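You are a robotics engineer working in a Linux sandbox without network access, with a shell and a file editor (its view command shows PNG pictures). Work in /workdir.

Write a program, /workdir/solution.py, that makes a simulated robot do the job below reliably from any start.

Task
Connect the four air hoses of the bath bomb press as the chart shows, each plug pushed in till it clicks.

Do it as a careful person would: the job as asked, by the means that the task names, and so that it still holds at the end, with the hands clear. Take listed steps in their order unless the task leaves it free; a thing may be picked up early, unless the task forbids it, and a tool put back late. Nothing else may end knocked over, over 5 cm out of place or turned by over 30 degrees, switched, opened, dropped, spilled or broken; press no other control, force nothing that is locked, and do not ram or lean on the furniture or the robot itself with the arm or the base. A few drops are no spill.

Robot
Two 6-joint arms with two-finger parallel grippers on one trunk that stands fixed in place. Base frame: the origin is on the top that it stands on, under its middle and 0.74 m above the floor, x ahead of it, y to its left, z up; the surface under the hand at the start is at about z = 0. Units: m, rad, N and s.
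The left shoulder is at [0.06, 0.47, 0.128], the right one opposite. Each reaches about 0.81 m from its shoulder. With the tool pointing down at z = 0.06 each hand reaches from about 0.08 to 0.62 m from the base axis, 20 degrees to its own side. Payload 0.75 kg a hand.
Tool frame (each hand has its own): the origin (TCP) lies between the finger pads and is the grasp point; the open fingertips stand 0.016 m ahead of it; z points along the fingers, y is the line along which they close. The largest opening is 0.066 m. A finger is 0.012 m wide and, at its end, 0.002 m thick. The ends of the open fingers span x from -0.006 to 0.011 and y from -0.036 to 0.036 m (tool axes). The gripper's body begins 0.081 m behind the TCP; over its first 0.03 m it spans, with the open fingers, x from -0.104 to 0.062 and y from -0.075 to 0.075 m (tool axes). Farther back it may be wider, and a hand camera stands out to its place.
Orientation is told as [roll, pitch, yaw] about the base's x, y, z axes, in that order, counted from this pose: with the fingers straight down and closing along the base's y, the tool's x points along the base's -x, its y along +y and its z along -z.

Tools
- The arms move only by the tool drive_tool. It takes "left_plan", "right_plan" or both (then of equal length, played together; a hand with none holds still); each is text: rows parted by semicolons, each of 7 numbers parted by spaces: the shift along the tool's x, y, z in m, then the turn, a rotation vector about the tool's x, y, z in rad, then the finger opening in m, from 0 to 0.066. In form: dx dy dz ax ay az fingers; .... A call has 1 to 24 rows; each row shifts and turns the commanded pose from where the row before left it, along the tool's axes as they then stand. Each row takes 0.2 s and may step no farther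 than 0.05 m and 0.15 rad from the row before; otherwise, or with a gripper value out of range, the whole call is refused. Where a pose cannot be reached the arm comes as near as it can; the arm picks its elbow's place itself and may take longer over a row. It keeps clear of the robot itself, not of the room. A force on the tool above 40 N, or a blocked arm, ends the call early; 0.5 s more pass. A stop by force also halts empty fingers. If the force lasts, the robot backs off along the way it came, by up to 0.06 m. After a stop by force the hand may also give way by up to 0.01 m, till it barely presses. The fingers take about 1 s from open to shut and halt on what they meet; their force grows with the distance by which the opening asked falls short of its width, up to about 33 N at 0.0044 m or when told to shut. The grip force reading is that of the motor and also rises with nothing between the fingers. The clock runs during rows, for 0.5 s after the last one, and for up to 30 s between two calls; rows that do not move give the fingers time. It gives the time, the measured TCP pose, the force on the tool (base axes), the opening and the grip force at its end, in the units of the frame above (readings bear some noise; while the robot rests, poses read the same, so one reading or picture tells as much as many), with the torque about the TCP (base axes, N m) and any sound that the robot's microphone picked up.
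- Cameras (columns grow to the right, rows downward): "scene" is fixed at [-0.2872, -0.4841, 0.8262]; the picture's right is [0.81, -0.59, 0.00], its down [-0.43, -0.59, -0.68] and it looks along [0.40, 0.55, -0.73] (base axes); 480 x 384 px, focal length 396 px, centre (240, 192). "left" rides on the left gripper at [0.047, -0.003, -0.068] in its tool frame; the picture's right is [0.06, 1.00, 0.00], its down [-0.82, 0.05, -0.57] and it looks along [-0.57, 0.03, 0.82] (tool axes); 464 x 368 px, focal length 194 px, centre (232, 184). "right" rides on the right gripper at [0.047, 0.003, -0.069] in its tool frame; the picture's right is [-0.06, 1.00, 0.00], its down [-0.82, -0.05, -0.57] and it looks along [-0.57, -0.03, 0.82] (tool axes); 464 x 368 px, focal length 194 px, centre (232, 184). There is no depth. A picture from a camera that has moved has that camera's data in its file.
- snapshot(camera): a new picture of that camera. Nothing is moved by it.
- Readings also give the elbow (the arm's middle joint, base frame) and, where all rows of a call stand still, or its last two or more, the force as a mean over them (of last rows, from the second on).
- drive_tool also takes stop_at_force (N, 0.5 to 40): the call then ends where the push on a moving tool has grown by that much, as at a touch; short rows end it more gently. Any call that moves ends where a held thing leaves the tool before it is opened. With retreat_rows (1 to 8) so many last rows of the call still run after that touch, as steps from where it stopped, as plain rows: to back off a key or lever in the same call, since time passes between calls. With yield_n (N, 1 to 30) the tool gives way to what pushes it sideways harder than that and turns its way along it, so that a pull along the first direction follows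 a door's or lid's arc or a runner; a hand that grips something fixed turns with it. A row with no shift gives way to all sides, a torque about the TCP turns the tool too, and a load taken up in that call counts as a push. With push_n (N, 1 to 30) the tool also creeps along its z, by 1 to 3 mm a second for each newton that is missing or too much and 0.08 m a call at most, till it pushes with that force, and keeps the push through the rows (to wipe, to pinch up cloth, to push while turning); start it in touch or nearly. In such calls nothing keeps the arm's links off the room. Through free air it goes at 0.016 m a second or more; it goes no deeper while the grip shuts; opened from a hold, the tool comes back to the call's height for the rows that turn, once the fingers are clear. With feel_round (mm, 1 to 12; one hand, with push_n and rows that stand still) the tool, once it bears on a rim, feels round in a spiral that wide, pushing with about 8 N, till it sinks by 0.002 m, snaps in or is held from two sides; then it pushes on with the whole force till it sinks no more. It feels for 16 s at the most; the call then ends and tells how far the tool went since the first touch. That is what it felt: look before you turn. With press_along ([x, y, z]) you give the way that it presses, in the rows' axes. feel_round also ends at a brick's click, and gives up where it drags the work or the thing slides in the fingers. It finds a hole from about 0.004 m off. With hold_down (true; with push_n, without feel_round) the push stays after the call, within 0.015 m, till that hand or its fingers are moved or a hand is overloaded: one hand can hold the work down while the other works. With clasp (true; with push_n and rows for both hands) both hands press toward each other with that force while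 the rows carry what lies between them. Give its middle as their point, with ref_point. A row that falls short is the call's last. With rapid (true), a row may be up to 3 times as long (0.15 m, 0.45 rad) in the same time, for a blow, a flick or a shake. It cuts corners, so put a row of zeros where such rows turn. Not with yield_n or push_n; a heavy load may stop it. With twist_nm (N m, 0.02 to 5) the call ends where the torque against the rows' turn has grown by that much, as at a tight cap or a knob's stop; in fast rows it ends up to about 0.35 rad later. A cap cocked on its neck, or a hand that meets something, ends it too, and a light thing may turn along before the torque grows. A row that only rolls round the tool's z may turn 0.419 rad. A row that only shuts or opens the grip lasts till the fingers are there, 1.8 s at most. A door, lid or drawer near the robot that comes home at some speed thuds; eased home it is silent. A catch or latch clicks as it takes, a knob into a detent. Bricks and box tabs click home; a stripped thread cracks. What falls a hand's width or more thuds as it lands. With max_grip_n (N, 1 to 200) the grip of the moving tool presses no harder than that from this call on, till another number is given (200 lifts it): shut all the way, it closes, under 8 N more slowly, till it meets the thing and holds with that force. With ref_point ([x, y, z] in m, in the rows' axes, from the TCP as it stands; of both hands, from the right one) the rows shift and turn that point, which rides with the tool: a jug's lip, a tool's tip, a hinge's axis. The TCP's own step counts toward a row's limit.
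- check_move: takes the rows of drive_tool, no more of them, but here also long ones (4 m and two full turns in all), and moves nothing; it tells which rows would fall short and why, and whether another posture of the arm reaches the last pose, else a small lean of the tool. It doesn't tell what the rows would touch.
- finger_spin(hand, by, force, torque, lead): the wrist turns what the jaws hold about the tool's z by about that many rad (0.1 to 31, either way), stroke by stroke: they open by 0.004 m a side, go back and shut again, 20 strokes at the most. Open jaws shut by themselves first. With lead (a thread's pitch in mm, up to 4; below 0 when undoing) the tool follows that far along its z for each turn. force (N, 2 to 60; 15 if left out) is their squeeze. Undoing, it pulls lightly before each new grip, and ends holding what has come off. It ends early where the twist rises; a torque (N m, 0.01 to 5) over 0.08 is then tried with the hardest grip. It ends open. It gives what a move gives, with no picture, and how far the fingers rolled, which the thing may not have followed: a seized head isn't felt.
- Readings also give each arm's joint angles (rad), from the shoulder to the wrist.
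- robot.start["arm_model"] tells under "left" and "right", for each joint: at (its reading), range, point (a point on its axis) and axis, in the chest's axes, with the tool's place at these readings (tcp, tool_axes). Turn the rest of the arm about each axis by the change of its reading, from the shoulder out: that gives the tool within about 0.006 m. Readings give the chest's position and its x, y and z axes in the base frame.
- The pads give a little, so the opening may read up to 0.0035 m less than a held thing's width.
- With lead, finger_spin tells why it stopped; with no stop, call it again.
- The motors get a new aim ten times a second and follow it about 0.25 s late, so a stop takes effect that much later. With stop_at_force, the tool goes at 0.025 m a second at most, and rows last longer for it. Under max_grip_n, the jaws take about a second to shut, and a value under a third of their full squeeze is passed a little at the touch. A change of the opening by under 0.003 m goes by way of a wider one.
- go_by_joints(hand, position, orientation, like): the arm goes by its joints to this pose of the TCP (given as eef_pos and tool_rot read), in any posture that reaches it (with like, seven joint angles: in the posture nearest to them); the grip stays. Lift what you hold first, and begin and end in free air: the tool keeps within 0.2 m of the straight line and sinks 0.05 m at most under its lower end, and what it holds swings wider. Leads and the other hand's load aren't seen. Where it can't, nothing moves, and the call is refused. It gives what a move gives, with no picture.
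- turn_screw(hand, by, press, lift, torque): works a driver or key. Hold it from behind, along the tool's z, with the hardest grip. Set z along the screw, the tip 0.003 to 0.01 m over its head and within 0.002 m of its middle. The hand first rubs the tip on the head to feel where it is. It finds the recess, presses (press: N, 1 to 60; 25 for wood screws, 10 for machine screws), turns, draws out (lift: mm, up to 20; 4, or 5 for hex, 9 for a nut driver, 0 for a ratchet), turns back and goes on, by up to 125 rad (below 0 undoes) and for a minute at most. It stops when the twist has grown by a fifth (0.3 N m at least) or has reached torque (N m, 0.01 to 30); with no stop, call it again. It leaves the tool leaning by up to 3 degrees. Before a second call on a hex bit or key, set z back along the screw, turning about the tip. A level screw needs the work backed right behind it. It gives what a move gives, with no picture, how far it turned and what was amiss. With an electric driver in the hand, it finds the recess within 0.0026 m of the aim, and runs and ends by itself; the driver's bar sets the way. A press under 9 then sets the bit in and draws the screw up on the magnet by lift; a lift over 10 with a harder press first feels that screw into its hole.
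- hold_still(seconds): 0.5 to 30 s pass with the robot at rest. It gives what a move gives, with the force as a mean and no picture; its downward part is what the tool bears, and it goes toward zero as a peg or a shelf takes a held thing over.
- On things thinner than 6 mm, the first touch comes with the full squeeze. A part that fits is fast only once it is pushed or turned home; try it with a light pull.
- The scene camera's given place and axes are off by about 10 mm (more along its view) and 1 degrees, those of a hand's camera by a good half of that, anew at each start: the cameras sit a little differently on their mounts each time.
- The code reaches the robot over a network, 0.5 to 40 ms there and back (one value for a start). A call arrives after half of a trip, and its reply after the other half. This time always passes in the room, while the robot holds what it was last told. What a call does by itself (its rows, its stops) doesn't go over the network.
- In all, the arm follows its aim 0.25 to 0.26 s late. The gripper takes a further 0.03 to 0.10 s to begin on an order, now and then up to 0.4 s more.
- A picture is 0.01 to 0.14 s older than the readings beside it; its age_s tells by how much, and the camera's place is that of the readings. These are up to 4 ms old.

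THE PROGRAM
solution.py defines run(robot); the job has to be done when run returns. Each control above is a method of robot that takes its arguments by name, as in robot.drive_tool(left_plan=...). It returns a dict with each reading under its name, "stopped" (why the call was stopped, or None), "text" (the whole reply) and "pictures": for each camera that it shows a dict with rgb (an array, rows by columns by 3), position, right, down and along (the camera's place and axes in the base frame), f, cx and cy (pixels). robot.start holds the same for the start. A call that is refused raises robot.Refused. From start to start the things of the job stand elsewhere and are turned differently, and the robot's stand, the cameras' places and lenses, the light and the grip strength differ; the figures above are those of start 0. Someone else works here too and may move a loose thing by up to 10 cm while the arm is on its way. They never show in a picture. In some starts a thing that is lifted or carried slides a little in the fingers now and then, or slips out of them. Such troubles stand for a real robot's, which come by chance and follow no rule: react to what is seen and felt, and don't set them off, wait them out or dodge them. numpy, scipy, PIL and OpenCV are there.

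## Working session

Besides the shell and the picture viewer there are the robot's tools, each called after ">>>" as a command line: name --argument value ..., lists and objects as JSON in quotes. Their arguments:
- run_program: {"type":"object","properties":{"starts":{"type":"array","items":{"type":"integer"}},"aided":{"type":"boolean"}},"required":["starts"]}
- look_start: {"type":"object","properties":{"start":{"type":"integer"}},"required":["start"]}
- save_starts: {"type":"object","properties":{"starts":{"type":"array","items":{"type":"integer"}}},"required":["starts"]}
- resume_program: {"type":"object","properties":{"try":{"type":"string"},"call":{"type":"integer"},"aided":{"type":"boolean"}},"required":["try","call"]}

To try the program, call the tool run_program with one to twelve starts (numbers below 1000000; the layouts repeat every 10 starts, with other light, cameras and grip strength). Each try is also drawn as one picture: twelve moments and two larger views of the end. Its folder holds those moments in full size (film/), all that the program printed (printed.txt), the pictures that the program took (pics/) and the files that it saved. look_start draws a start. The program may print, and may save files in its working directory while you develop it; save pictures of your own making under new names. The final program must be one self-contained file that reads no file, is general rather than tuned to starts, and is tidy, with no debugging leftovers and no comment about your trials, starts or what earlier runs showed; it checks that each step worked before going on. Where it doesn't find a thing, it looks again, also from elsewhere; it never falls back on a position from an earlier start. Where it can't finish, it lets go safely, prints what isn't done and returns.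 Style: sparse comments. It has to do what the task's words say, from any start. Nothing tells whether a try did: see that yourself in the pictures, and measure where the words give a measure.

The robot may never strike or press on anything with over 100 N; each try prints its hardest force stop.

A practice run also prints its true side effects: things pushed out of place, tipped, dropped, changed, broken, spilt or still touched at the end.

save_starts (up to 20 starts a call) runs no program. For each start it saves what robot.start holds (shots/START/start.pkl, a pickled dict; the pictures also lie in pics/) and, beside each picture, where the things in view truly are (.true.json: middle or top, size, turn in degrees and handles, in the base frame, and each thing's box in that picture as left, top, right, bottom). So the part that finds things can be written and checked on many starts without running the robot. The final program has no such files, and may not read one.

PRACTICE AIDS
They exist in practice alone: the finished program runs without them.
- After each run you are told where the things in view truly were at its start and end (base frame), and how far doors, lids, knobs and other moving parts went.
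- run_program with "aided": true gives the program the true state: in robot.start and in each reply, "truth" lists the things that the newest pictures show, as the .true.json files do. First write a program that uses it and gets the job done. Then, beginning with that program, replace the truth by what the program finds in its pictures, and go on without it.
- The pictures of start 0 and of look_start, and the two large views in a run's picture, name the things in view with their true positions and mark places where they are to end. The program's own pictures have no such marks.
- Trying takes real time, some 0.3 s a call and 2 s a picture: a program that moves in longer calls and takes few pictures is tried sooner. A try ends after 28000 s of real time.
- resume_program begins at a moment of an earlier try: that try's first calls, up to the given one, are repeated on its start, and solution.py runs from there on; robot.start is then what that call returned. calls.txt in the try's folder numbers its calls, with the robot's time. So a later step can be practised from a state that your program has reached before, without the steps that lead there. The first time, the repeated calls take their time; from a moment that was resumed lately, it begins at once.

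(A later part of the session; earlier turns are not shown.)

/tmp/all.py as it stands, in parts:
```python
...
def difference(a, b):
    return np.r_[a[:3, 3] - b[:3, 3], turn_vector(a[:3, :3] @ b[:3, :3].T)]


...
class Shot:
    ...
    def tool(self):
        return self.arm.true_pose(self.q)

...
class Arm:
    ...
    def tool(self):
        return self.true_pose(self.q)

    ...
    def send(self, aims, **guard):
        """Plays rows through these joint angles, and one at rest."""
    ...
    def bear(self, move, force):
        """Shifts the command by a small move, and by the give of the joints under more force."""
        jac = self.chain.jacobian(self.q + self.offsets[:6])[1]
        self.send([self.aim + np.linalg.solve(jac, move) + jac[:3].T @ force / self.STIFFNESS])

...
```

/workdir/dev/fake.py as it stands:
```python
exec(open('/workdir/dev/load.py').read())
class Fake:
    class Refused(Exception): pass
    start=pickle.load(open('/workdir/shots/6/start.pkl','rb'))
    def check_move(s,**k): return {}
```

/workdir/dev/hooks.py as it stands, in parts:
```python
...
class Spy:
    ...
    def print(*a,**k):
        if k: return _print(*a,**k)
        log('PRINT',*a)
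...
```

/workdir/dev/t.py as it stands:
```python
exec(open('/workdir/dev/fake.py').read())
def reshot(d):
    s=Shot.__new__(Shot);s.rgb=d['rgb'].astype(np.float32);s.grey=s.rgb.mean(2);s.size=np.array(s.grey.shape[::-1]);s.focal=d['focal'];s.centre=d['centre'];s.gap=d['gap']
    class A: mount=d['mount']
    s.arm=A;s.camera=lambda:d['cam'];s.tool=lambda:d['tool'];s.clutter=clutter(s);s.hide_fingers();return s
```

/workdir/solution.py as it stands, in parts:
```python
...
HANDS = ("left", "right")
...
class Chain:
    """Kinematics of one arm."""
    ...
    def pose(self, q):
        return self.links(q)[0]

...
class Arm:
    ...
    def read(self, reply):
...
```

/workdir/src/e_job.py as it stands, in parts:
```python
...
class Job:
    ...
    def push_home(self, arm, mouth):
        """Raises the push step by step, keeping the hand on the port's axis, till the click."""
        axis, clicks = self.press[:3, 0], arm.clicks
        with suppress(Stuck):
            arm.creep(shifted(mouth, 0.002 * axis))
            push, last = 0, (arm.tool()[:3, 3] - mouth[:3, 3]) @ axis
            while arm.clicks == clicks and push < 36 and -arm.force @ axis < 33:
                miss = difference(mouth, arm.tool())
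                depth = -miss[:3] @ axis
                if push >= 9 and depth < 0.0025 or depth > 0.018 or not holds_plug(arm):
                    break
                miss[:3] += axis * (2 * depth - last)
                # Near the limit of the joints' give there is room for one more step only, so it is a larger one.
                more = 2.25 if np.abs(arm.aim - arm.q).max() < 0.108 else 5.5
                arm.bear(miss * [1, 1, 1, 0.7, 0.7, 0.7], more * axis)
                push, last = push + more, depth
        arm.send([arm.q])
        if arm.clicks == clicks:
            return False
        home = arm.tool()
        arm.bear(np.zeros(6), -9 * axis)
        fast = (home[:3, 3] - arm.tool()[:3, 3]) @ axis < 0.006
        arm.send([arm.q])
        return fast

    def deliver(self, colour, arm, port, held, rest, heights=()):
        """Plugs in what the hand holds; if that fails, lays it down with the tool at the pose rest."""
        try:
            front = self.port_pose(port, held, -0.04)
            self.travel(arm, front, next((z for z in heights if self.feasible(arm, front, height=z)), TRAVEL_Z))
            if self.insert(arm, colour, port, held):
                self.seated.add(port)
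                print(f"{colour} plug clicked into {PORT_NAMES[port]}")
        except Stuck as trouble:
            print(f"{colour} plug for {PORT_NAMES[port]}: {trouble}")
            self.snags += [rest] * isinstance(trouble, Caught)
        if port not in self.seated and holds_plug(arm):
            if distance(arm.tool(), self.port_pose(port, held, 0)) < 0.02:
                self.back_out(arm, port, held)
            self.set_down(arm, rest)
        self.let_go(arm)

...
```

>>> run_program --starts '[31040,42151,53262,64373,75484,86595,97606,108717,119828,220939]'

```text
start 31040: the simulator could not run this start; take another

start 42151: the program ran to its end; ended at 571 s after 507 calls; force stops 0; side effects: none; picture: runs/039_start42151/film.png
truly, at the start (base frame, m): black air hose middle [0.225, 0.006, 0.003]; black hose plug middle [0.183, 0.12, 0.007], turned 10.0 degrees; black hose plug middle [0.225, 0.125, 0.007], turned 9.0 degrees; yellow air hose middle [0.17, -0.077, 0.003]; yellow hose plug middle [0.151, 0.043, 0.007], turned 1.0 degrees; yellow hose plug middle [0.171, 0.035, 0.007], turned 13.0 degrees; red air hose middle [0.104, -0.198, 0.005]; red hose plug middle [0.062, -0.056, 0.007], turned 11.0 degrees; red hose plug middle [0.102, -0.049, 0.007], turned 11.0 degrees; blue air hose middle [0.163, -0.266, 0.014]; blue hose plug middle [0.066, -0.299, 0.007], turned 91.0 degrees; blue hose plug middle [0.066, -0.26, 0.008], turned 88.0 degrees; bath bomb press middle [0.398, 0.017, 0.144], turned -90.0 degrees; kitchen roll middle [0.434, 0.44, 0.115], turned 110.0 degrees
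truly, at the end (base frame, m): black air hose middle [0.191, 0.169, 0.019]; black hose plug middle [0.297, 0.242, 0.045], turned -90.0 degrees; black hose plug middle [0.297, 0.152, 0.045], turned -90.0 degrees; yellow air hose middle [0.19, 0.04, 0.02]; yellow hose plug middle [0.298, 0.102, 0.045], turned -89.0 degrees; yellow hose plug middle [0.298, 0.022, 0.045], turned -89.0 degrees; red air hose middle [0.166, -0.123, 0.014]; red hose plug middle [0.298, -0.023, 0.045], turned -85.0 degrees; red hose plug middle [0.299, -0.203, 0.045], turned -89.0 degrees; blue air hose middle [0.209, -0.108, 0.02]; blue hose plug middle [0.298, -0.068, 0.045], turned 91.0 degrees; blue hose plug middle [0.298, -0.148, 0.045], turned 90.0 degrees; kitchen roll middle [0.434, 0.44, 0.115], turned 110.0 degrees; box lid middle [0.444, 0.59, 0.057], turned -95.0 degrees; gift box middle [0.444, 0.59, 0.029], turned -95.0 degrees; box lid middle [0.334, 0.72, 0.057], turned -86.0 degrees
black plug clicked into regulator IN
black plug clicked into compressor OUT
yellow plug clicked into valve P
yellow plug clicked into regulator OUT
red plug clicked into ram DOWN
red plug clicked into valve A
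blue plug clicked into ram UP
blue plug clicked into valve B
All four hoses are connected.

start 53262: the program ran to its end; ended at 873 s after 807 calls; force stops 0; side effects: none; picture: runs/039_start53262/film.png
truly, at the start (base frame, m): black air hose middle [0.211, -0.057, 0.003]; black hose plug middle [0.145, 0.042, 0.007], turned 26.0 degrees; black hose plug middle [0.181, 0.06, 0.007], turned 26.0 degrees; yellow air hose middle [0.192, -0.133, 0.005]; yellow hose plug middle [0.199, -0.016, 0.007], turned -8.0 degrees; yellow hose plug middle [0.241, -0.023, 0.007], turned -8.0 degrees; red air hose middle [0.035, -0.191, 0.003]; red hose plug middle [0.071, -0.046, 0.007], turned -19.0 degrees; red hose plug middle [0.108, -0.06, 0.007], turned -19.0 degrees; blue air hose middle [0.195, -0.323, 0.003]; blue hose plug middle [0.094, -0.354, 0.007], turned 99.0 degrees; blue hose plug middle [0.089, -0.312, 0.007], turned 97.0 degrees; bath bomb press middle [0.38, 0.011, 0.144], turned -88.0 degrees; kitchen roll middle [0.434, 0.39, 0.115], turned 110.0 degrees
truly, at the end (base frame, m): black air hose middle [0.22, 0.138, 0.021]; black hose plug middle [0.272, 0.233, 0.045], turned -86.0 degrees; black hose plug middle [0.276, 0.143, 0.045], turned -86.0 degrees; yellow air hose middle [0.167, 0.04, 0.021]; yellow hose plug middle [0.278, 0.093, 0.045], turned -88.0 degrees; yellow hose plug middle [0.28, 0.013, 0.045], turned -88.0 degrees; red air hose middle [0.153, -0.112, 0.016]; red hose plug middle [0.282, -0.032, 0.045], turned 92.0 degrees; red hose plug middle [0.287, -0.212, 0.045], turned -87.0 degrees; blue air hose middle [0.196, -0.103, 0.023]; blue hose plug middle [0.284, -0.077, 0.046], turned -101.0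 degrees; blue hose plug middle [0.286, -0.157, 0.045], turned -88.0 degrees; kitchen roll middle [0.434, 0.39, 0.115], turned 110.0 degrees; box lid middle [0.444, 0.54, 0.057], turned -95.0 degrees; gift box middle [0.444, 0.54, 0.029], turned -95.0 degrees
black plug clicked into regulator IN
black plug clicked into compressor OUT
yellow plug clicked into valve P
yellow plug clicked into regulator OUT
red plug for ram DOWN: the plug has left the fingers
red plug clicked into ram DOWN
red plug clicked into valve A
blue plug clicked into ram UP
blue plug clicked into valve B
All four hoses are connected.

start 64373: the program ran to its end; ended at 627 s after 537 calls; force stops 0; side effects: none; picture: runs/039_start64373/film.png
truly, at the start (base frame, m): black air hose middle [0.207, 0.107, 0.003]; black hose plug middle [0.162, 0.221, 0.007], turned 11.0 degrees; black hose plug middle [0.202, 0.226, 0.007], turned 12.0 degrees; yellow air hose middle [0.222, -0.08, 0.007]; yellow hose plug middle [0.177, 0.033, 0.008], turned 20.0 degrees; yellow hose plug middle [0.219, 0.034, 0.009], turned 1.0 degrees; red air hose middle [0.159, 0.028, 0.003]; red hose plug middle [0.072, 0.148, 0.007], turned 32.0 degrees; red hose plug middle [0.106, 0.169, 0.007], turned 32.0 degrees; blue air hose middle [0.183, -0.297, 0.003]; blue hose plug middle [0.082, -0.266, 0.007], turned 64.0 degrees; blue hose plug middle [0.102, -0.228, 0.007], turned 63.0 degrees; kitchen roll middle [0.434, 0.49, 0.115], turned 110.0 degrees; bath bomb press middle [0.379, 0.07, 0.144], turned -86.0 degrees; box lid middle [0.444, 0.64, 0.057], turned -95.0 degrees; gift box middle [0.444, 0.64, 0.029], turned -95.0 degrees
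truly, at the end (base frame, m): black air hose middle [0.191, 0.179, 0.017]; black hose plug middle [0.263, 0.286, 0.045], turned -84.0 degrees; black hose plug middle [0.27, 0.197, 0.045], turned -85.0 degrees; yellow air hose middle [0.218, 0.102, 0.036]; yellow hose plug middle [0.273, 0.147, 0.045], turned -85.0 degrees; yellow hose plug middle [0.279, 0.067, 0.045], turned -80.0 degrees; red air hose middle [0.217, -0.074, 0.018]; red hose plug middle [0.281, 0.022, 0.045], turned -86.0 degrees; red hose plug middle [0.296, -0.157, 0.045], turned -84.0 degrees; blue air hose middle [0.196, -0.087, 0.021]; blue hose plug middle [0.286, -0.023, 0.045], turned -86.0 degrees; blue hose plug middle [0.291, -0.102, 0.045], turned -85.0 degrees; kitchen roll middle [0.434, 0.49, 0.115], turned 110.0 degrees; bath bomb press middle [0.379, 0.07, 0.144], turned -86.0 degrees; box lid middle [0.444, 0.64, 0.057], turned -95.0 degrees; gift box middle [0.444, 0.64, 0.029], turned -95.0 degrees
black plug clicked into regulator IN
black plug clicked into compressor OUT
yellow plug clicked into regulator OUT
yellow plug clicked into valve P
red plug clicked into ram DOWN
red plug clicked into valve A
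blue plug clicked into ram UP
blue plug clicked into valve B
All four hoses are connected.

start 75484: the program ran to its end; ended at 706 s after 606 calls; force stops 0; side effects: none; picture: runs/039_start75484/film.png
truly, at the start (base frame, m): black air hose middle [0.165, -0.017, 0.003]; black hose plug middle [0.176, 0.103, 0.007], turned -13.0 degrees; black hose plug middle [0.215, 0.093, 0.007], turned -13.0 degrees; yellow air hose middle [0.203, -0.132, 0.003]; yellow hose plug middle [0.201, -0.015, 0.008], turned 1.0 degrees; yellow hose plug middle [0.238, -0.019, 0.007], turned -7.0 degrees; red air hose middle [0.085, -0.204, 0.003]; red hose plug middle [0.064, -0.056, 0.007], turned 1.0 degrees; red hose plug middle [0.104, -0.055, 0.007], turned 1.0 degrees; blue air hose middle [0.184, -0.337, 0.004]; blue hose plug middle [0.079, -0.356, 0.007], turned 90.0 degrees; blue hose plug middle [0.081, -0.307, 0.008], turned 85.0 degrees; bath bomb press middle [0.407, -0.022, 0.144], turned -94.0 degrees; kitchen roll middle [0.434, 0.39, 0.115], turned 110.0 degrees
truly, at the end (base frame, m): black air hose middle [0.208, 0.152, 0.02]; black hose plug middle [0.322, 0.209, 0.045], turned -93.0 degrees; black hose plug middle [0.316, 0.119, 0.045], turned -94.0 degrees; yellow air hose middle [0.202, 0.012, 0.02]; yellow hose plug middle [0.313, 0.069, 0.045], turned -93.0 degrees; yellow hose plug middle [0.307, -0.011, 0.045], turned -93.0 degrees; red air hose middle [0.168, -0.14, 0.014]; red hose plug middle [0.305, -0.056, 0.045], turned -88.0 degrees; red hose plug middle [0.294, -0.235, 0.045], turned -91.0 degrees; blue air hose middle [0.216, -0.155, 0.028]; blue hose plug middle [0.301, -0.101, 0.046], turned 89.0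 degrees; blue hose plug middle [0.297, -0.181, 0.045], turned 87.0 degrees; kitchen roll middle [0.434, 0.39, 0.115], turned 110.0 degrees; box lid middle [0.444, 0.54, 0.057], turned -95.0 degrees; gift box middle [0.444, 0.54, 0.029], turned -95.0 degrees; bath bomb press middle [0.407, -0.022, 0.144], turned -94.0 degrees
black plug clicked into regulator IN
black plug clicked into compressor OUT
yellow plug clicked into valve P
yellow plug clicked into regulator OUT
red plug clicked into ram DOWN
red plug clicked into valve A
blue plug clicked into ram UP
blue plug clicked into valve B
All four hoses are connected.

start 86595: the program ran to its end; ended at 802 s after 670 calls; force stops 0; side effects: none; picture: runs/039_start86595/film.png
truly, at the start (base frame, m): black air hose middle [0.11, 0.0, 0.003]; black hose plug middle [0.152, 0.114, 0.007], turned -29.0 degrees; black hose plug middle [0.186, 0.094, 0.007], turned -29.0 degrees; yellow air hose middle [0.242, -0.235, 0.004]; yellow hose plug middle [0.207, -0.122, 0.007], turned 9.0 degrees; yellow hose plug middle [0.247, -0.116, 0.007], turned 9.0 degrees; red air hose middle [0.061, -0.227, 0.003]; red hose plug middle [0.059, -0.079, 0.011], turned 0.0 degrees; red hose plug middle [0.102, -0.082, 0.008], turned -7.0 degrees; blue air hose middle [0.189, -0.301, 0.004]; blue hose plug middle [0.093, -0.349, 0.007], turned 108.0 degrees; blue hose plug middle [0.088, -0.318, 0.007], turned 115.0 degrees; bath bomb press middle [0.387, -0.033, 0.144], turned -89.0 degrees; kitchen roll middle [0.434, 0.39, 0.115], turned 110.0 degrees
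truly, at the end (base frame, m): black air hose middle [0.171, 0.128, 0.02]; black hose plug middle [0.282, 0.189, 0.045], turned -88.0 degrees; black hose plug middle [0.284, 0.1, 0.045], turned -87.0 degrees; yellow air hose middle [0.181, -0.006, 0.017]; yellow hose plug middle [0.285, 0.05, 0.045], turned -87.0 degrees; yellow hose plug middle [0.287, -0.03, 0.045], turned -86.0 degrees; red air hose middle [0.152, -0.171, 0.015]; red hose plug middle [0.288, -0.075, 0.045], turned -89.0 degrees; red hose plug middle [0.292, -0.255, 0.045], turned -88.0 degrees; blue air hose middle [0.25, -0.204, 0.025]; blue hose plug middle [0.292, -0.2, 0.045], turned -89.0 degrees; blue hose plug middle [0.289, -0.12, 0.045], turned -88.0 degrees; kitchen roll middle [0.434, 0.39, 0.115], turned 110.0 degrees; box lid middle [0.444, 0.54, 0.057], turned -95.0 degrees; gift box middle [0.444, 0.54, 0.029], turned -95.0 degrees; box lid middle [0.334, 0.67, 0.057], turned -86.0 degrees
black plug clicked into regulator IN
black plug clicked into compressor OUT
yellow plug clicked into valve P
yellow plug clicked into regulator OUT
red plug clicked into ram DOWN
red plug clicked into valve A
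blue plug clicked into ram UP
blue plug clicked into valve B
All four hoses are connected.

start 97606: the program ran to its end; ended at 657 s after 557 calls; force stops 0; side effects: none; picture: runs/039_start97606/film.png
truly, at the start (base frame, m): black air hose middle [0.139, 0.051, 0.005]; black hose plug middle [0.155, 0.169, 0.007], turned -15.0 degrees; black hose plug middle [0.193, 0.159, 0.007], turned -15.0 degrees; yellow air hose middle [0.175, -0.038, 0.006]; yellow hose plug middle [0.204, 0.076, 0.007], turned -22.0 degrees; yellow hose plug middle [0.241, 0.061, 0.007], turned -22.0 degrees; red air hose middle [0.134, 0.01, 0.004]; red hose plug middle [0.063, 0.142, 0.007], turned 22.0 degrees; red hose plug middle [0.101, 0.156, 0.007], turned 21.0 degrees; blue air hose middle [0.197, -0.298, 0.003]; blue hose plug middle [0.091, -0.296, 0.007], turned 80.0 degrees; blue hose plug middle [0.1, -0.254, 0.007], turned 78.0 degrees; kitchen roll middle [0.434, 0.49, 0.115], turned 110.0 degrees; box lid middle [0.444, 0.64, 0.057], turned -95.0 degrees; gift box middle [0.444, 0.64, 0.029], turned -95.0 degrees; bath bomb press middle [0.411, 0.084, 0.144], turned -93.0 degrees
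truly, at the end (base frame, m): black air hose middle [0.231, 0.218, 0.021]; black hose plug middle [0.318, 0.225, 0.045], turned -92.0 degrees; yellow air hose middle [0.219, 0.094, 0.02]; yellow hose plug middle [0.316, 0.175, 0.045], turned -93.0 degrees; yellow hose plug middle [0.311, 0.095, 0.045], turned -93.0 degrees; red air hose middle [0.184, -0.068, 0.018]; red hose plug middle [0.308, 0.05, 0.045], turned -94.0 degrees; red hose plug middle [0.297, -0.13, 0.045], turned -93.0 degrees; blue air hose middle [0.205, -0.038, 0.023]; blue hose plug middle [0.306, 0.005, 0.045], turned -94.0 degrees; blue hose plug middle [0.301, -0.075, 0.045], turned -93.0 degrees; kitchen roll middle [0.434, 0.49, 0.115], turned 110.0 degrees; bath bomb press middle [0.411, 0.084, 0.144], turned -93.0 degrees; box lid middle [0.444, 0.64, 0.057], turned -95.0 degrees; gift box middle [0.444, 0.64, 0.029], turned -95.0 degrees
black plug clicked into regulator IN
black plug clicked into compressor OUT
yellow plug clicked into valve P
yellow plug clicked into regulator OUT
red plug clicked into ram DOWN
red plug clicked into valve A
blue plug clicked into ram UP
blue plug clicked into valve B
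All four hoses are connected.

start 108717: the program ran to its end; ended at 681 s after 587 calls; force stops 0; side effects: none; picture: runs/039_start108717/film.png
truly, at the start (base frame, m): black air hose middle [0.141, 0.065, 0.003]; black hose plug middle [0.129, 0.185, 0.007], turned -3.0 degrees; black hose plug middle [0.169, 0.183, 0.007], turned -3.0 degrees; yellow air hose middle [0.275, -0.07, 0.003]; yellow hose plug middle [0.2, 0.021, 0.007], turned 31.0 degrees; yellow hose plug middle [0.235, 0.041, 0.007], turned 30.0 degrees; red air hose middle [0.078, -0.059, 0.003]; red hose plug middle [0.071, 0.089, 0.007], turned -2.0 degrees; red hose plug middle [0.11, 0.087, 0.007], turned -2.0 degrees; blue air hose middle [0.168, -0.274, 0.003]; blue hose plug middle [0.062, -0.273, 0.007], turned 81.0 degrees; blue hose plug middle [0.071, -0.231, 0.007], turned 79.0 degrees; kitchen roll middle [0.434, 0.49, 0.115], turned 110.0 degrees; bath bomb press middle [0.412, 0.104, 0.144], turned -87.0 degrees; box lid middle [0.444, 0.64, 0.057], turned -95.0 degrees; gift box middle [0.444, 0.64, 0.029], turned -95.0 degrees
truly, at the end (base frame, m): black air hose middle [0.192, 0.254, 0.02]; black hose plug middle [0.299, 0.323, 0.045], turned -86.0 degrees; black hose plug middle [0.304, 0.233, 0.045], turned -87.0 degrees; yellow air hose middle [0.208, 0.11, 0.022]; yellow hose plug middle [0.308, 0.183, 0.045], turned -87.0 degrees; yellow hose plug middle [0.312, 0.103, 0.045], turned -87.0 degrees; red air hose middle [0.183, -0.046, 0.015]; red hose plug middle [0.315, 0.058, 0.045], turned -84.0 degrees; red hose plug middle [0.326, -0.121, 0.045], turned -85.0 degrees; blue air hose middle [0.223, -0.043, 0.022]; blue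 hose plug middle [0.318, 0.013, 0.045], turned -86.0 degrees; blue hose plug middle [0.322, -0.066, 0.045], turned -87.0 degrees; kitchen roll middle [0.434, 0.49, 0.115], turned 110.0 degrees; bath bomb press middle [0.412, 0.104, 0.144], turned -87.0 degrees; box lid middle [0.444, 0.64, 0.057], turned -95.0 degrees; gift box middle [0.444, 0.64, 0.029], turned -95.0 degrees
black plug clicked into regulator IN
black plug clicked into compressor OUT
yellow plug clicked into valve P
yellow plug clicked into regulator OUT
red plug clicked into ram DOWN
red plug clicked into valve A
blue plug clicked into ram UP
blue plug clicked into valve B
All four hoses are connected.

start 119828: the program ran to its end; ended at 915 s after 868 calls; force stops 0; side effects: none; picture: runs/039_start119828/film.png
truly, at the start (base frame, m): black air hose middle [0.132, 0.041, 0.003]; black hose plug middle [0.105, 0.158, 0.007], turned 5.0 degrees; black hose plug middle [0.144, 0.161, 0.007], turned 5.0 degrees; yellow air hose middle [0.168, 0.09, 0.007]; yellow hose plug middle [0.197, 0.205, 0.007], turned -26.0 degrees; yellow hose plug middle [0.233, 0.188, 0.007], turned -26.0 degrees; red air hose middle [0.082, -0.092, 0.003]; red hose plug middle [0.059, 0.056, 0.007], turned 1.0 degrees; red hose plug middle [0.099, 0.057, 0.007], turned 1.0 degrees; blue air hose middle [0.156, -0.276, 0.003]; blue hose plug middle [0.055, -0.257, 0.007], turned 73.0 degrees; kitchen roll middle [0.434, 0.49, 0.115], turned 110.0 degrees; bath bomb press middle [0.38, 0.045, 0.144], turned -92.0 degrees; box lid middle [0.444, 0.64, 0.057], turned -95.0 degrees
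truly, at the end (base frame, m): black air hose middle [0.215, 0.181, 0.016]; black hose plug middle [0.286, 0.273, 0.045], turned 89.0 degrees; black hose plug middle [0.284, 0.183, 0.045], turned -92.0 degrees; yellow air hose middle [0.176, 0.109, 0.018]; yellow hose plug middle [0.282, 0.133, 0.045], turned -91.0 degrees; yellow hose plug middle [0.28, 0.053, 0.045], turned -91.0 degrees; red air hose middle [0.138, -0.08, 0.014]; red hose plug middle [0.279, 0.008, 0.045], turned 88.0 degrees; red hose plug middle [0.273, -0.171, 0.045], turned -88.0 degrees; blue air hose middle [0.179, -0.086, 0.022]; blue hose plug middle [0.277, -0.036, 0.046], turned -93.0 degrees; blue hose plug middle [0.275, -0.116, 0.045], turned -92.0 degrees; kitchen roll middle [0.434, 0.49, 0.115], turned 110.0 degrees; bath bomb press middle [0.38, 0.045, 0.144], turned -92.0 degrees; box lid middle [0.444, 0.64, 0.057], turned -95.0 degrees; gift box middle [0.444, 0.64, 0.029], turned -95.0 degrees
black plug clicked into regulator IN
black plug clicked into compressor OUT
yellow plug clicked into valve P
yellow plug clicked into regulator OUT
red plug clicked into ram DOWN
red plug clicked into valve A
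blue plug clicked into ram UP
blue plug clicked into valve B
All four hoses are connected.

start 220939: the program ran to its end; ended at 714 s after 608 calls; force stops 0; side effects: none; picture: runs/039_start220939/film.png
truly, at the start (base frame, m): black air hose middle [0.213, 0.048, 0.005]; black hose plug middle [0.163, 0.157, 0.007], turned 15.0 degrees; black hose plug middle [0.201, 0.167, 0.007], turned 15.0 degrees; yellow air hose middle [0.214, -0.094, 0.003]; yellow hose plug middle [0.187, 0.022, 0.007], turned 5.0 degrees; yellow hose plug middle [0.227, 0.024, 0.007], turned 4.0 degrees; red air hose middle [0.064, -0.074, 0.003]; red hose plug middle [0.064, 0.074, 0.007], turned -5.0 degrees; red hose plug middle [0.104, 0.071, 0.007], turned -5.0 degrees; blue air hose middle [0.208, -0.285, 0.003]; blue hose plug middle [0.102, -0.284, 0.007], turned 81.0 degrees; blue hose plug middle [0.111, -0.242, 0.007], turned 79.0 degrees; bath bomb press middle [0.371, 0.067, 0.144], turned -92.0 degrees; kitchen roll middle [0.434, 0.49, 0.115], turned 110.0 degrees
truly, at the end (base frame, m): black air hose middle [0.174, 0.226, 0.019]; black hose plug middle [0.281, 0.296, 0.045], turned -91.0 degrees; black hose plug middle [0.276, 0.206, 0.045], turned -92.0 degrees; yellow air hose middle [0.164, 0.098, 0.021]; yellow hose plug middle [0.275, 0.156, 0.045], turned -92.0 degrees; yellow hose plug middle [0.27, 0.077, 0.045], turned -92.0 degrees; red air hose middle [0.155, -0.097, 0.017]; red hose plug middle [0.27, 0.031, 0.045], turned -92.0 degrees; red hose plug middle [0.263, -0.148, 0.045], turned -92.0 degrees; blue air hose middle [0.169, -0.062, 0.022]; blue hose plug middle [0.268, -0.014, 0.045], turned -91.0 degrees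; blue hose plug middle [0.265, -0.093, 0.045], turned -93.0 degrees; kitchen roll middle [0.434, 0.49, 0.115], turned 110.0 degrees; bath bomb press middle [0.371, 0.067, 0.144], turned -92.0 degrees; box lid middle [0.444, 0.64, 0.057], turned -95.0 degrees; gift box middle [0.444, 0.64, 0.029], turned -95.0 degrees
black plug clicked into regulator IN
black plug clicked into compressor OUT
yellow plug clicked into valve P
yellow plug clicked into regulator OUT
red plug clicked into ram DOWN
red plug clicked into valve A
blue plug clicked into ram UP
blue plug clicked into valve B
All four hoses are connected.
```

```bash
cd /workdir && cp solution.py clean_v8.py && cat > dev/x3.py <<'E'
import pickle,glob,numpy as np,os
np.set_printoptions(precision=1,suppress=True,linewidth=200)
for f in sorted(glob.glob('runs/0[0-2]*/shots.pkl')):
    if os.path.getsize(f)>4e8: continue
    log=open(os.path.dirname(f)+'/log.txt').read() if os.path.exists(os.path.dirname(f)+'/log.txt') else ''
    if ') [(' not in log and '] [(' not in log: continue
    SH=pickle.load(open(f,'rb'))
    press=[t for d in SH for t in d.get('truth') or [] if t['name']=='bath bomb press']
    if not press: continue
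    p=press[-1]; a=np.radians(p['yaw']+90); ax=np.array([np.cos(a),np.sin(a)]); ay=np.array([-ax[1],ax[0]])
    last={}
    for d in SH:
        for t in d['truth']:
            if 'plug' in t['name'] and abs(t['centre'][2]-.0455)<.002:
                r=np.array(t['centre'][:2])-p['centre'][:2]
                last.setdefault(int(round(r@ay/.005))*5,[]).append(r@ax*1e3)
    print(f[5:-10],p['centre'],p['yaw'],{k:round(v[-1],1) for k,v in sorted(last.items()) if v[-1]>-106})
E
python3 dev/x3.py | tail -20; cat > dev/x4.py <<'E'
exec(open('/workdir/dev/t.py').read())
import glob
ch={h:Chain(Fake.start,h) for h in HANDS}
out=[]
for f in sorted(glob.glob('runs/038*/data.pkl')):
    D=pickle.load(open(f,'rb'))
    for i in range(2,len(D)-1):
        if D[i][1]=='bear' and D[i-1][1]=='push_home' and D[i+1][1]=='push_home':
            x=[ch[D[i][0]].pose(D[k][3])[0,3]*1e3 for k in (i-2,i-1,i,i+1)]
            out.append([x[1]-x[0],x[2]-x[1],x[3]-x[2],D[i-1][4][0],D[i][4][0],D[i+1][4][0]])
o=np.array(out);print(len(o));np.set_printoptions(precision=1,suppress=True)
for p in (0,10,50,90,100): print(p,np.percentile(o,p,axis=0))
E
python3 dev/x4.py
```

```text
019_start27 [0.412, 0.104, 0.144] -87.0 {-220: np.float64(-97.7), -165: np.float64(-98.8), -85: np.float64(-100.6), -40: np.float64(-99.3), 5: np.float64(-98.9), 85: np.float64(-99.7), 135: np.float64(-100.1), 225: np.float64(-101.4)}
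019_start28 [0.38, 0.045, 0.144] -92.0 {-220: np.float64(-99.4), -165: np.float64(-99.3), -85: np.float64(-99.1), -40: np.float64(-99.6), 5: np.float64(-100.2), 85: np.float64(-101.0), 135: np.float64(-100.8), 225: np.float64(-100.9)}
019_start29 [0.371, 0.067, 0.144] -92.0 {-220: np.float64(-101.4), -165: np.float64(-100.4), -85: np.float64(-100.1), 5: np.float64(-100.3), 85: np.float64(-101.0), 135: np.float64(-99.8), 225: np.float64(-98.9)}
020_start0 [0.355, 0.013, 0.144] -89.0 {-220: np.float64(-99.8), -165: np.float64(-99.9), -85: np.float64(-99.5), -40: np.float64(-101.7), 5: np.float64(-99.9), 85: np.float64(-100.5), 135: np.float64(-100.6), 225: np.float64(-102.1)}
020_start3 [0.379, 0.07, 0.144] -86.0 {-220: np.float64(-98.6), -165: np.float64(-98.8), -85: np.float64(-99.2), -40: np.float64(-99.1), 5: np.float64(-100.0), 85: np.float64(-99.4), 135: np.float64(-100.9), 225: np.float64(-100.6)}
020_start6 [0.411, 0.084, 0.144] -93.0 {-220: np.float64(-101.6), -165: np.float64(-101.5), -85: np.float64(-100.7), -40: np.float64(-100.1), 5: np.float64(-101.4), 85: np.float64(-101.6), 135: np.float64(-100.3), 225: np.float64(-99.0)}
020_start8 [0.38, 0.045, 0.144] -92.0 {-220: np.float64(-100.4), -165: np.float64(-99.3), -85: np.float64(-99.1), -40: np.float64(-99.7), 5: np.float64(-100.2), 85: np.float64(-100.0), 135: np.float64(-100.8), 225: np.float64(-100.9)}
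020_start9 [0.371, 0.067, 0.144] -92.0 {-220: np.float64(-100.4), -165: np.float64(-100.4), -85: np.float64(-100.1), -40: np.float64(-99.7), 5: np.float64(-99.3), 85: np.float64(-99.0), 135: np.float64(-98.8), 225: np.float64(-98.9)}
021_start10 [0.36, 0.017, 0.144] -88.0 {-220: np.float64(-98.8), -165: np.float64(-97.8), -85: np.float64(-98.0), -40: np.float64(-98.5), 5: np.float64(-99.9), 85: np.float64(-100.1), 135: np.float64(-100.4), 225: np.float64(-101.2)}
021_start13 [0.379, 0.07, 0.144] -86.0 {-220: np.float64(-99.6), -165: np.float64(-98.8), -85: np.float64(-99.3), -40: np.float64(-99.1), 5: np.float64(-100.0), 85: np.float64(-100.4), 135: np.float64(-99.9), 225: np.float64(-100.6)}
021_start16 [0.411, 0.084, 0.144] -93.0 {-220: np.float64(-101.6), -165: np.float64(-101.5), -85: np.float64(-100.7), -40: np.float64(-101.1), 5: np.float64(-100.4), 85: np.float64(-100.6), 135: np.float64(-99.3), 225: np.float64(-98.9)}
021_start18 [0.38, 0.045, 0.144] -92.0 {-220: np.float64(-98.4), -165: np.float64(-99.3), -85: np.float64(-100.1), -40: np.float64(-99.6), 5: np.float64(-100.2), 85: np.float64(-100.0), 135: np.float64(-100.8), 225: np.float64(-101.9)}
021_start19 [0.371, 0.067, 0.144] -92.0 {-220: np.float64(-100.4), -165: np.float64(-100.4), -85: np.float64(-100.1), -40: np.float64(-99.7), 5: np.float64(-101.3), 85: np.float64(-100.0), 135: np.float64(-98.8), 225: np.float64(-99.9)}
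021_start6 [0.411, 0.084, 0.144] -93.0 {-220: np.float64(-103.7), -165: np.float64(-101.5), -85: np.float64(-100.7), -40: np.float64(-101.1), 5: np.float64(-100.4), 85: np.float64(-100.6), 135: np.float64(-99.3), 225: np.float64(-98.9)}
025_start0 [0.355, 0.013, 0.144] -89.0 {135: np.float64(-100.7)}
025_start10 [0.36, 0.017, 0.144] -88.0 {5: np.float64(-98.9)}
025_start16 [0.411, 0.084, 0.144] -93.0 {135: np.float64(-99.3)}
025_start20 [0.355, 0.014, 0.144] -89.0 {135: np.float64(-100.7)}
025_start30 [0.355, 0.013, 0.144] -89.0 {135: np.float64(-101.7)}
025_start6 [0.411, 0.084, 0.144] -93.0 {135: np.float64(-100.3)}
80
0 [-0.5 -2.5 -0.3 -5.7  4.1 -5.6]
10 [-0.1 -0.5 -0.2 -1.6  7.4 -1.2]
50 [ 0.  -0.1 -0.   0.6  9.6  0.6]
90 [ 0.2  0.1  0.1  2.6 11.3  2.3]
100 [ 1.6  0.3  0.1  6.  14.2  4.9]
```

```bash
cd /workdir && python3 - <<'E'
p='/workdir/src/e_job.py'
s=open(p).read()
old=s[s.index('        arm.send([arm.q])\n        if arm.clicks == clicks:'):s.index('    def deliver(')]
new='''        arm.send([arm.q])
        return arm.clicks > clicks and self.holds_fast(arm)

    def holds_fast(self, arm):
        """Tries a plug with a light pull, and presses it back home."""
        axis, home = self.press[:3, 0], arm.tool()
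        arm.bear(np.zeros(6), -9 * axis)
        fast = (home[:3, 3] - arm.tool()[:3, 3]) @ axis < 0.006
        if fast:
            with suppress(Stuck):
                arm.bear(difference(home, arm.tool()), 23 * axis)
        arm.send([arm.q])
        return fast

'''
s=s.replace(old,new)
open(p,'w').write(s)
E
bash dev/mk.sh; grep -n "def push_home" -A34 src/e_job.py
```

```text
544:    def push_home(self, arm, mouth):
545-        """Raises the push step by step, keeping the hand on the port's axis, till the click."""
546-        axis, clicks = self.press[:3, 0], arm.clicks
547-        with suppress(Stuck):
548-            arm.creep(shifted(mouth, 0.002 * axis))
549-            push, last = 0, (arm.tool()[:3, 3] - mouth[:3, 3]) @ axis
550-            while arm.clicks == clicks and push < 36 and -arm.force @ axis < 33:
551-                miss = difference(mouth, arm.tool())
552-                depth = -miss[:3] @ axis
553-                if push >= 9 and depth < 0.0025 or depth > 0.018 or not holds_plug(arm):
554-                    break
555-                miss[:3] += axis * (2 * depth - last)
556-                # Near the limit of the joints' give there is room for one more step only, so it is a larger one.
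557-                more = 2.25 if np.abs(arm.aim - arm.q).max() < 0.108 else 5.5
558-                arm.bear(miss * [1, 1, 1, 0.7, 0.7, 0.7], more * axis)
559-                push, last = push + more, depth
560-        arm.send([arm.q])
561-        return arm.clicks > clicks and self.holds_fast(arm)
562-
563-    def holds_fast(self, arm):
564-        """Tries a plug with a light pull, and presses it back home."""
565-        axis, home = self.press[:3, 0], arm.tool()
566-        arm.bear(np.zeros(6), -9 * axis)
567-        fast = (home[:3, 3] - arm.tool()[:3, 3]) @ axis < 0.006
568-        if fast:
569-            with suppress(Stuck):
570-                arm.bear(difference(home, arm.tool()), 23 * axis)
571-        arm.send([arm.q])
572-        return fast
573-
574-    def deliver(self, colour, arm, port, held, rest, heights=()):
575-        """Plugs in what the hand holds; if that fails, lays it down with the tool at the pose rest."""
576-        try:
577-            front = self.port_pose(port, held, -0.04)
578-            self.travel(arm, front, next((z for z in heights if self.feasible(arm, front, height=z)), TRAVEL_Z))
```

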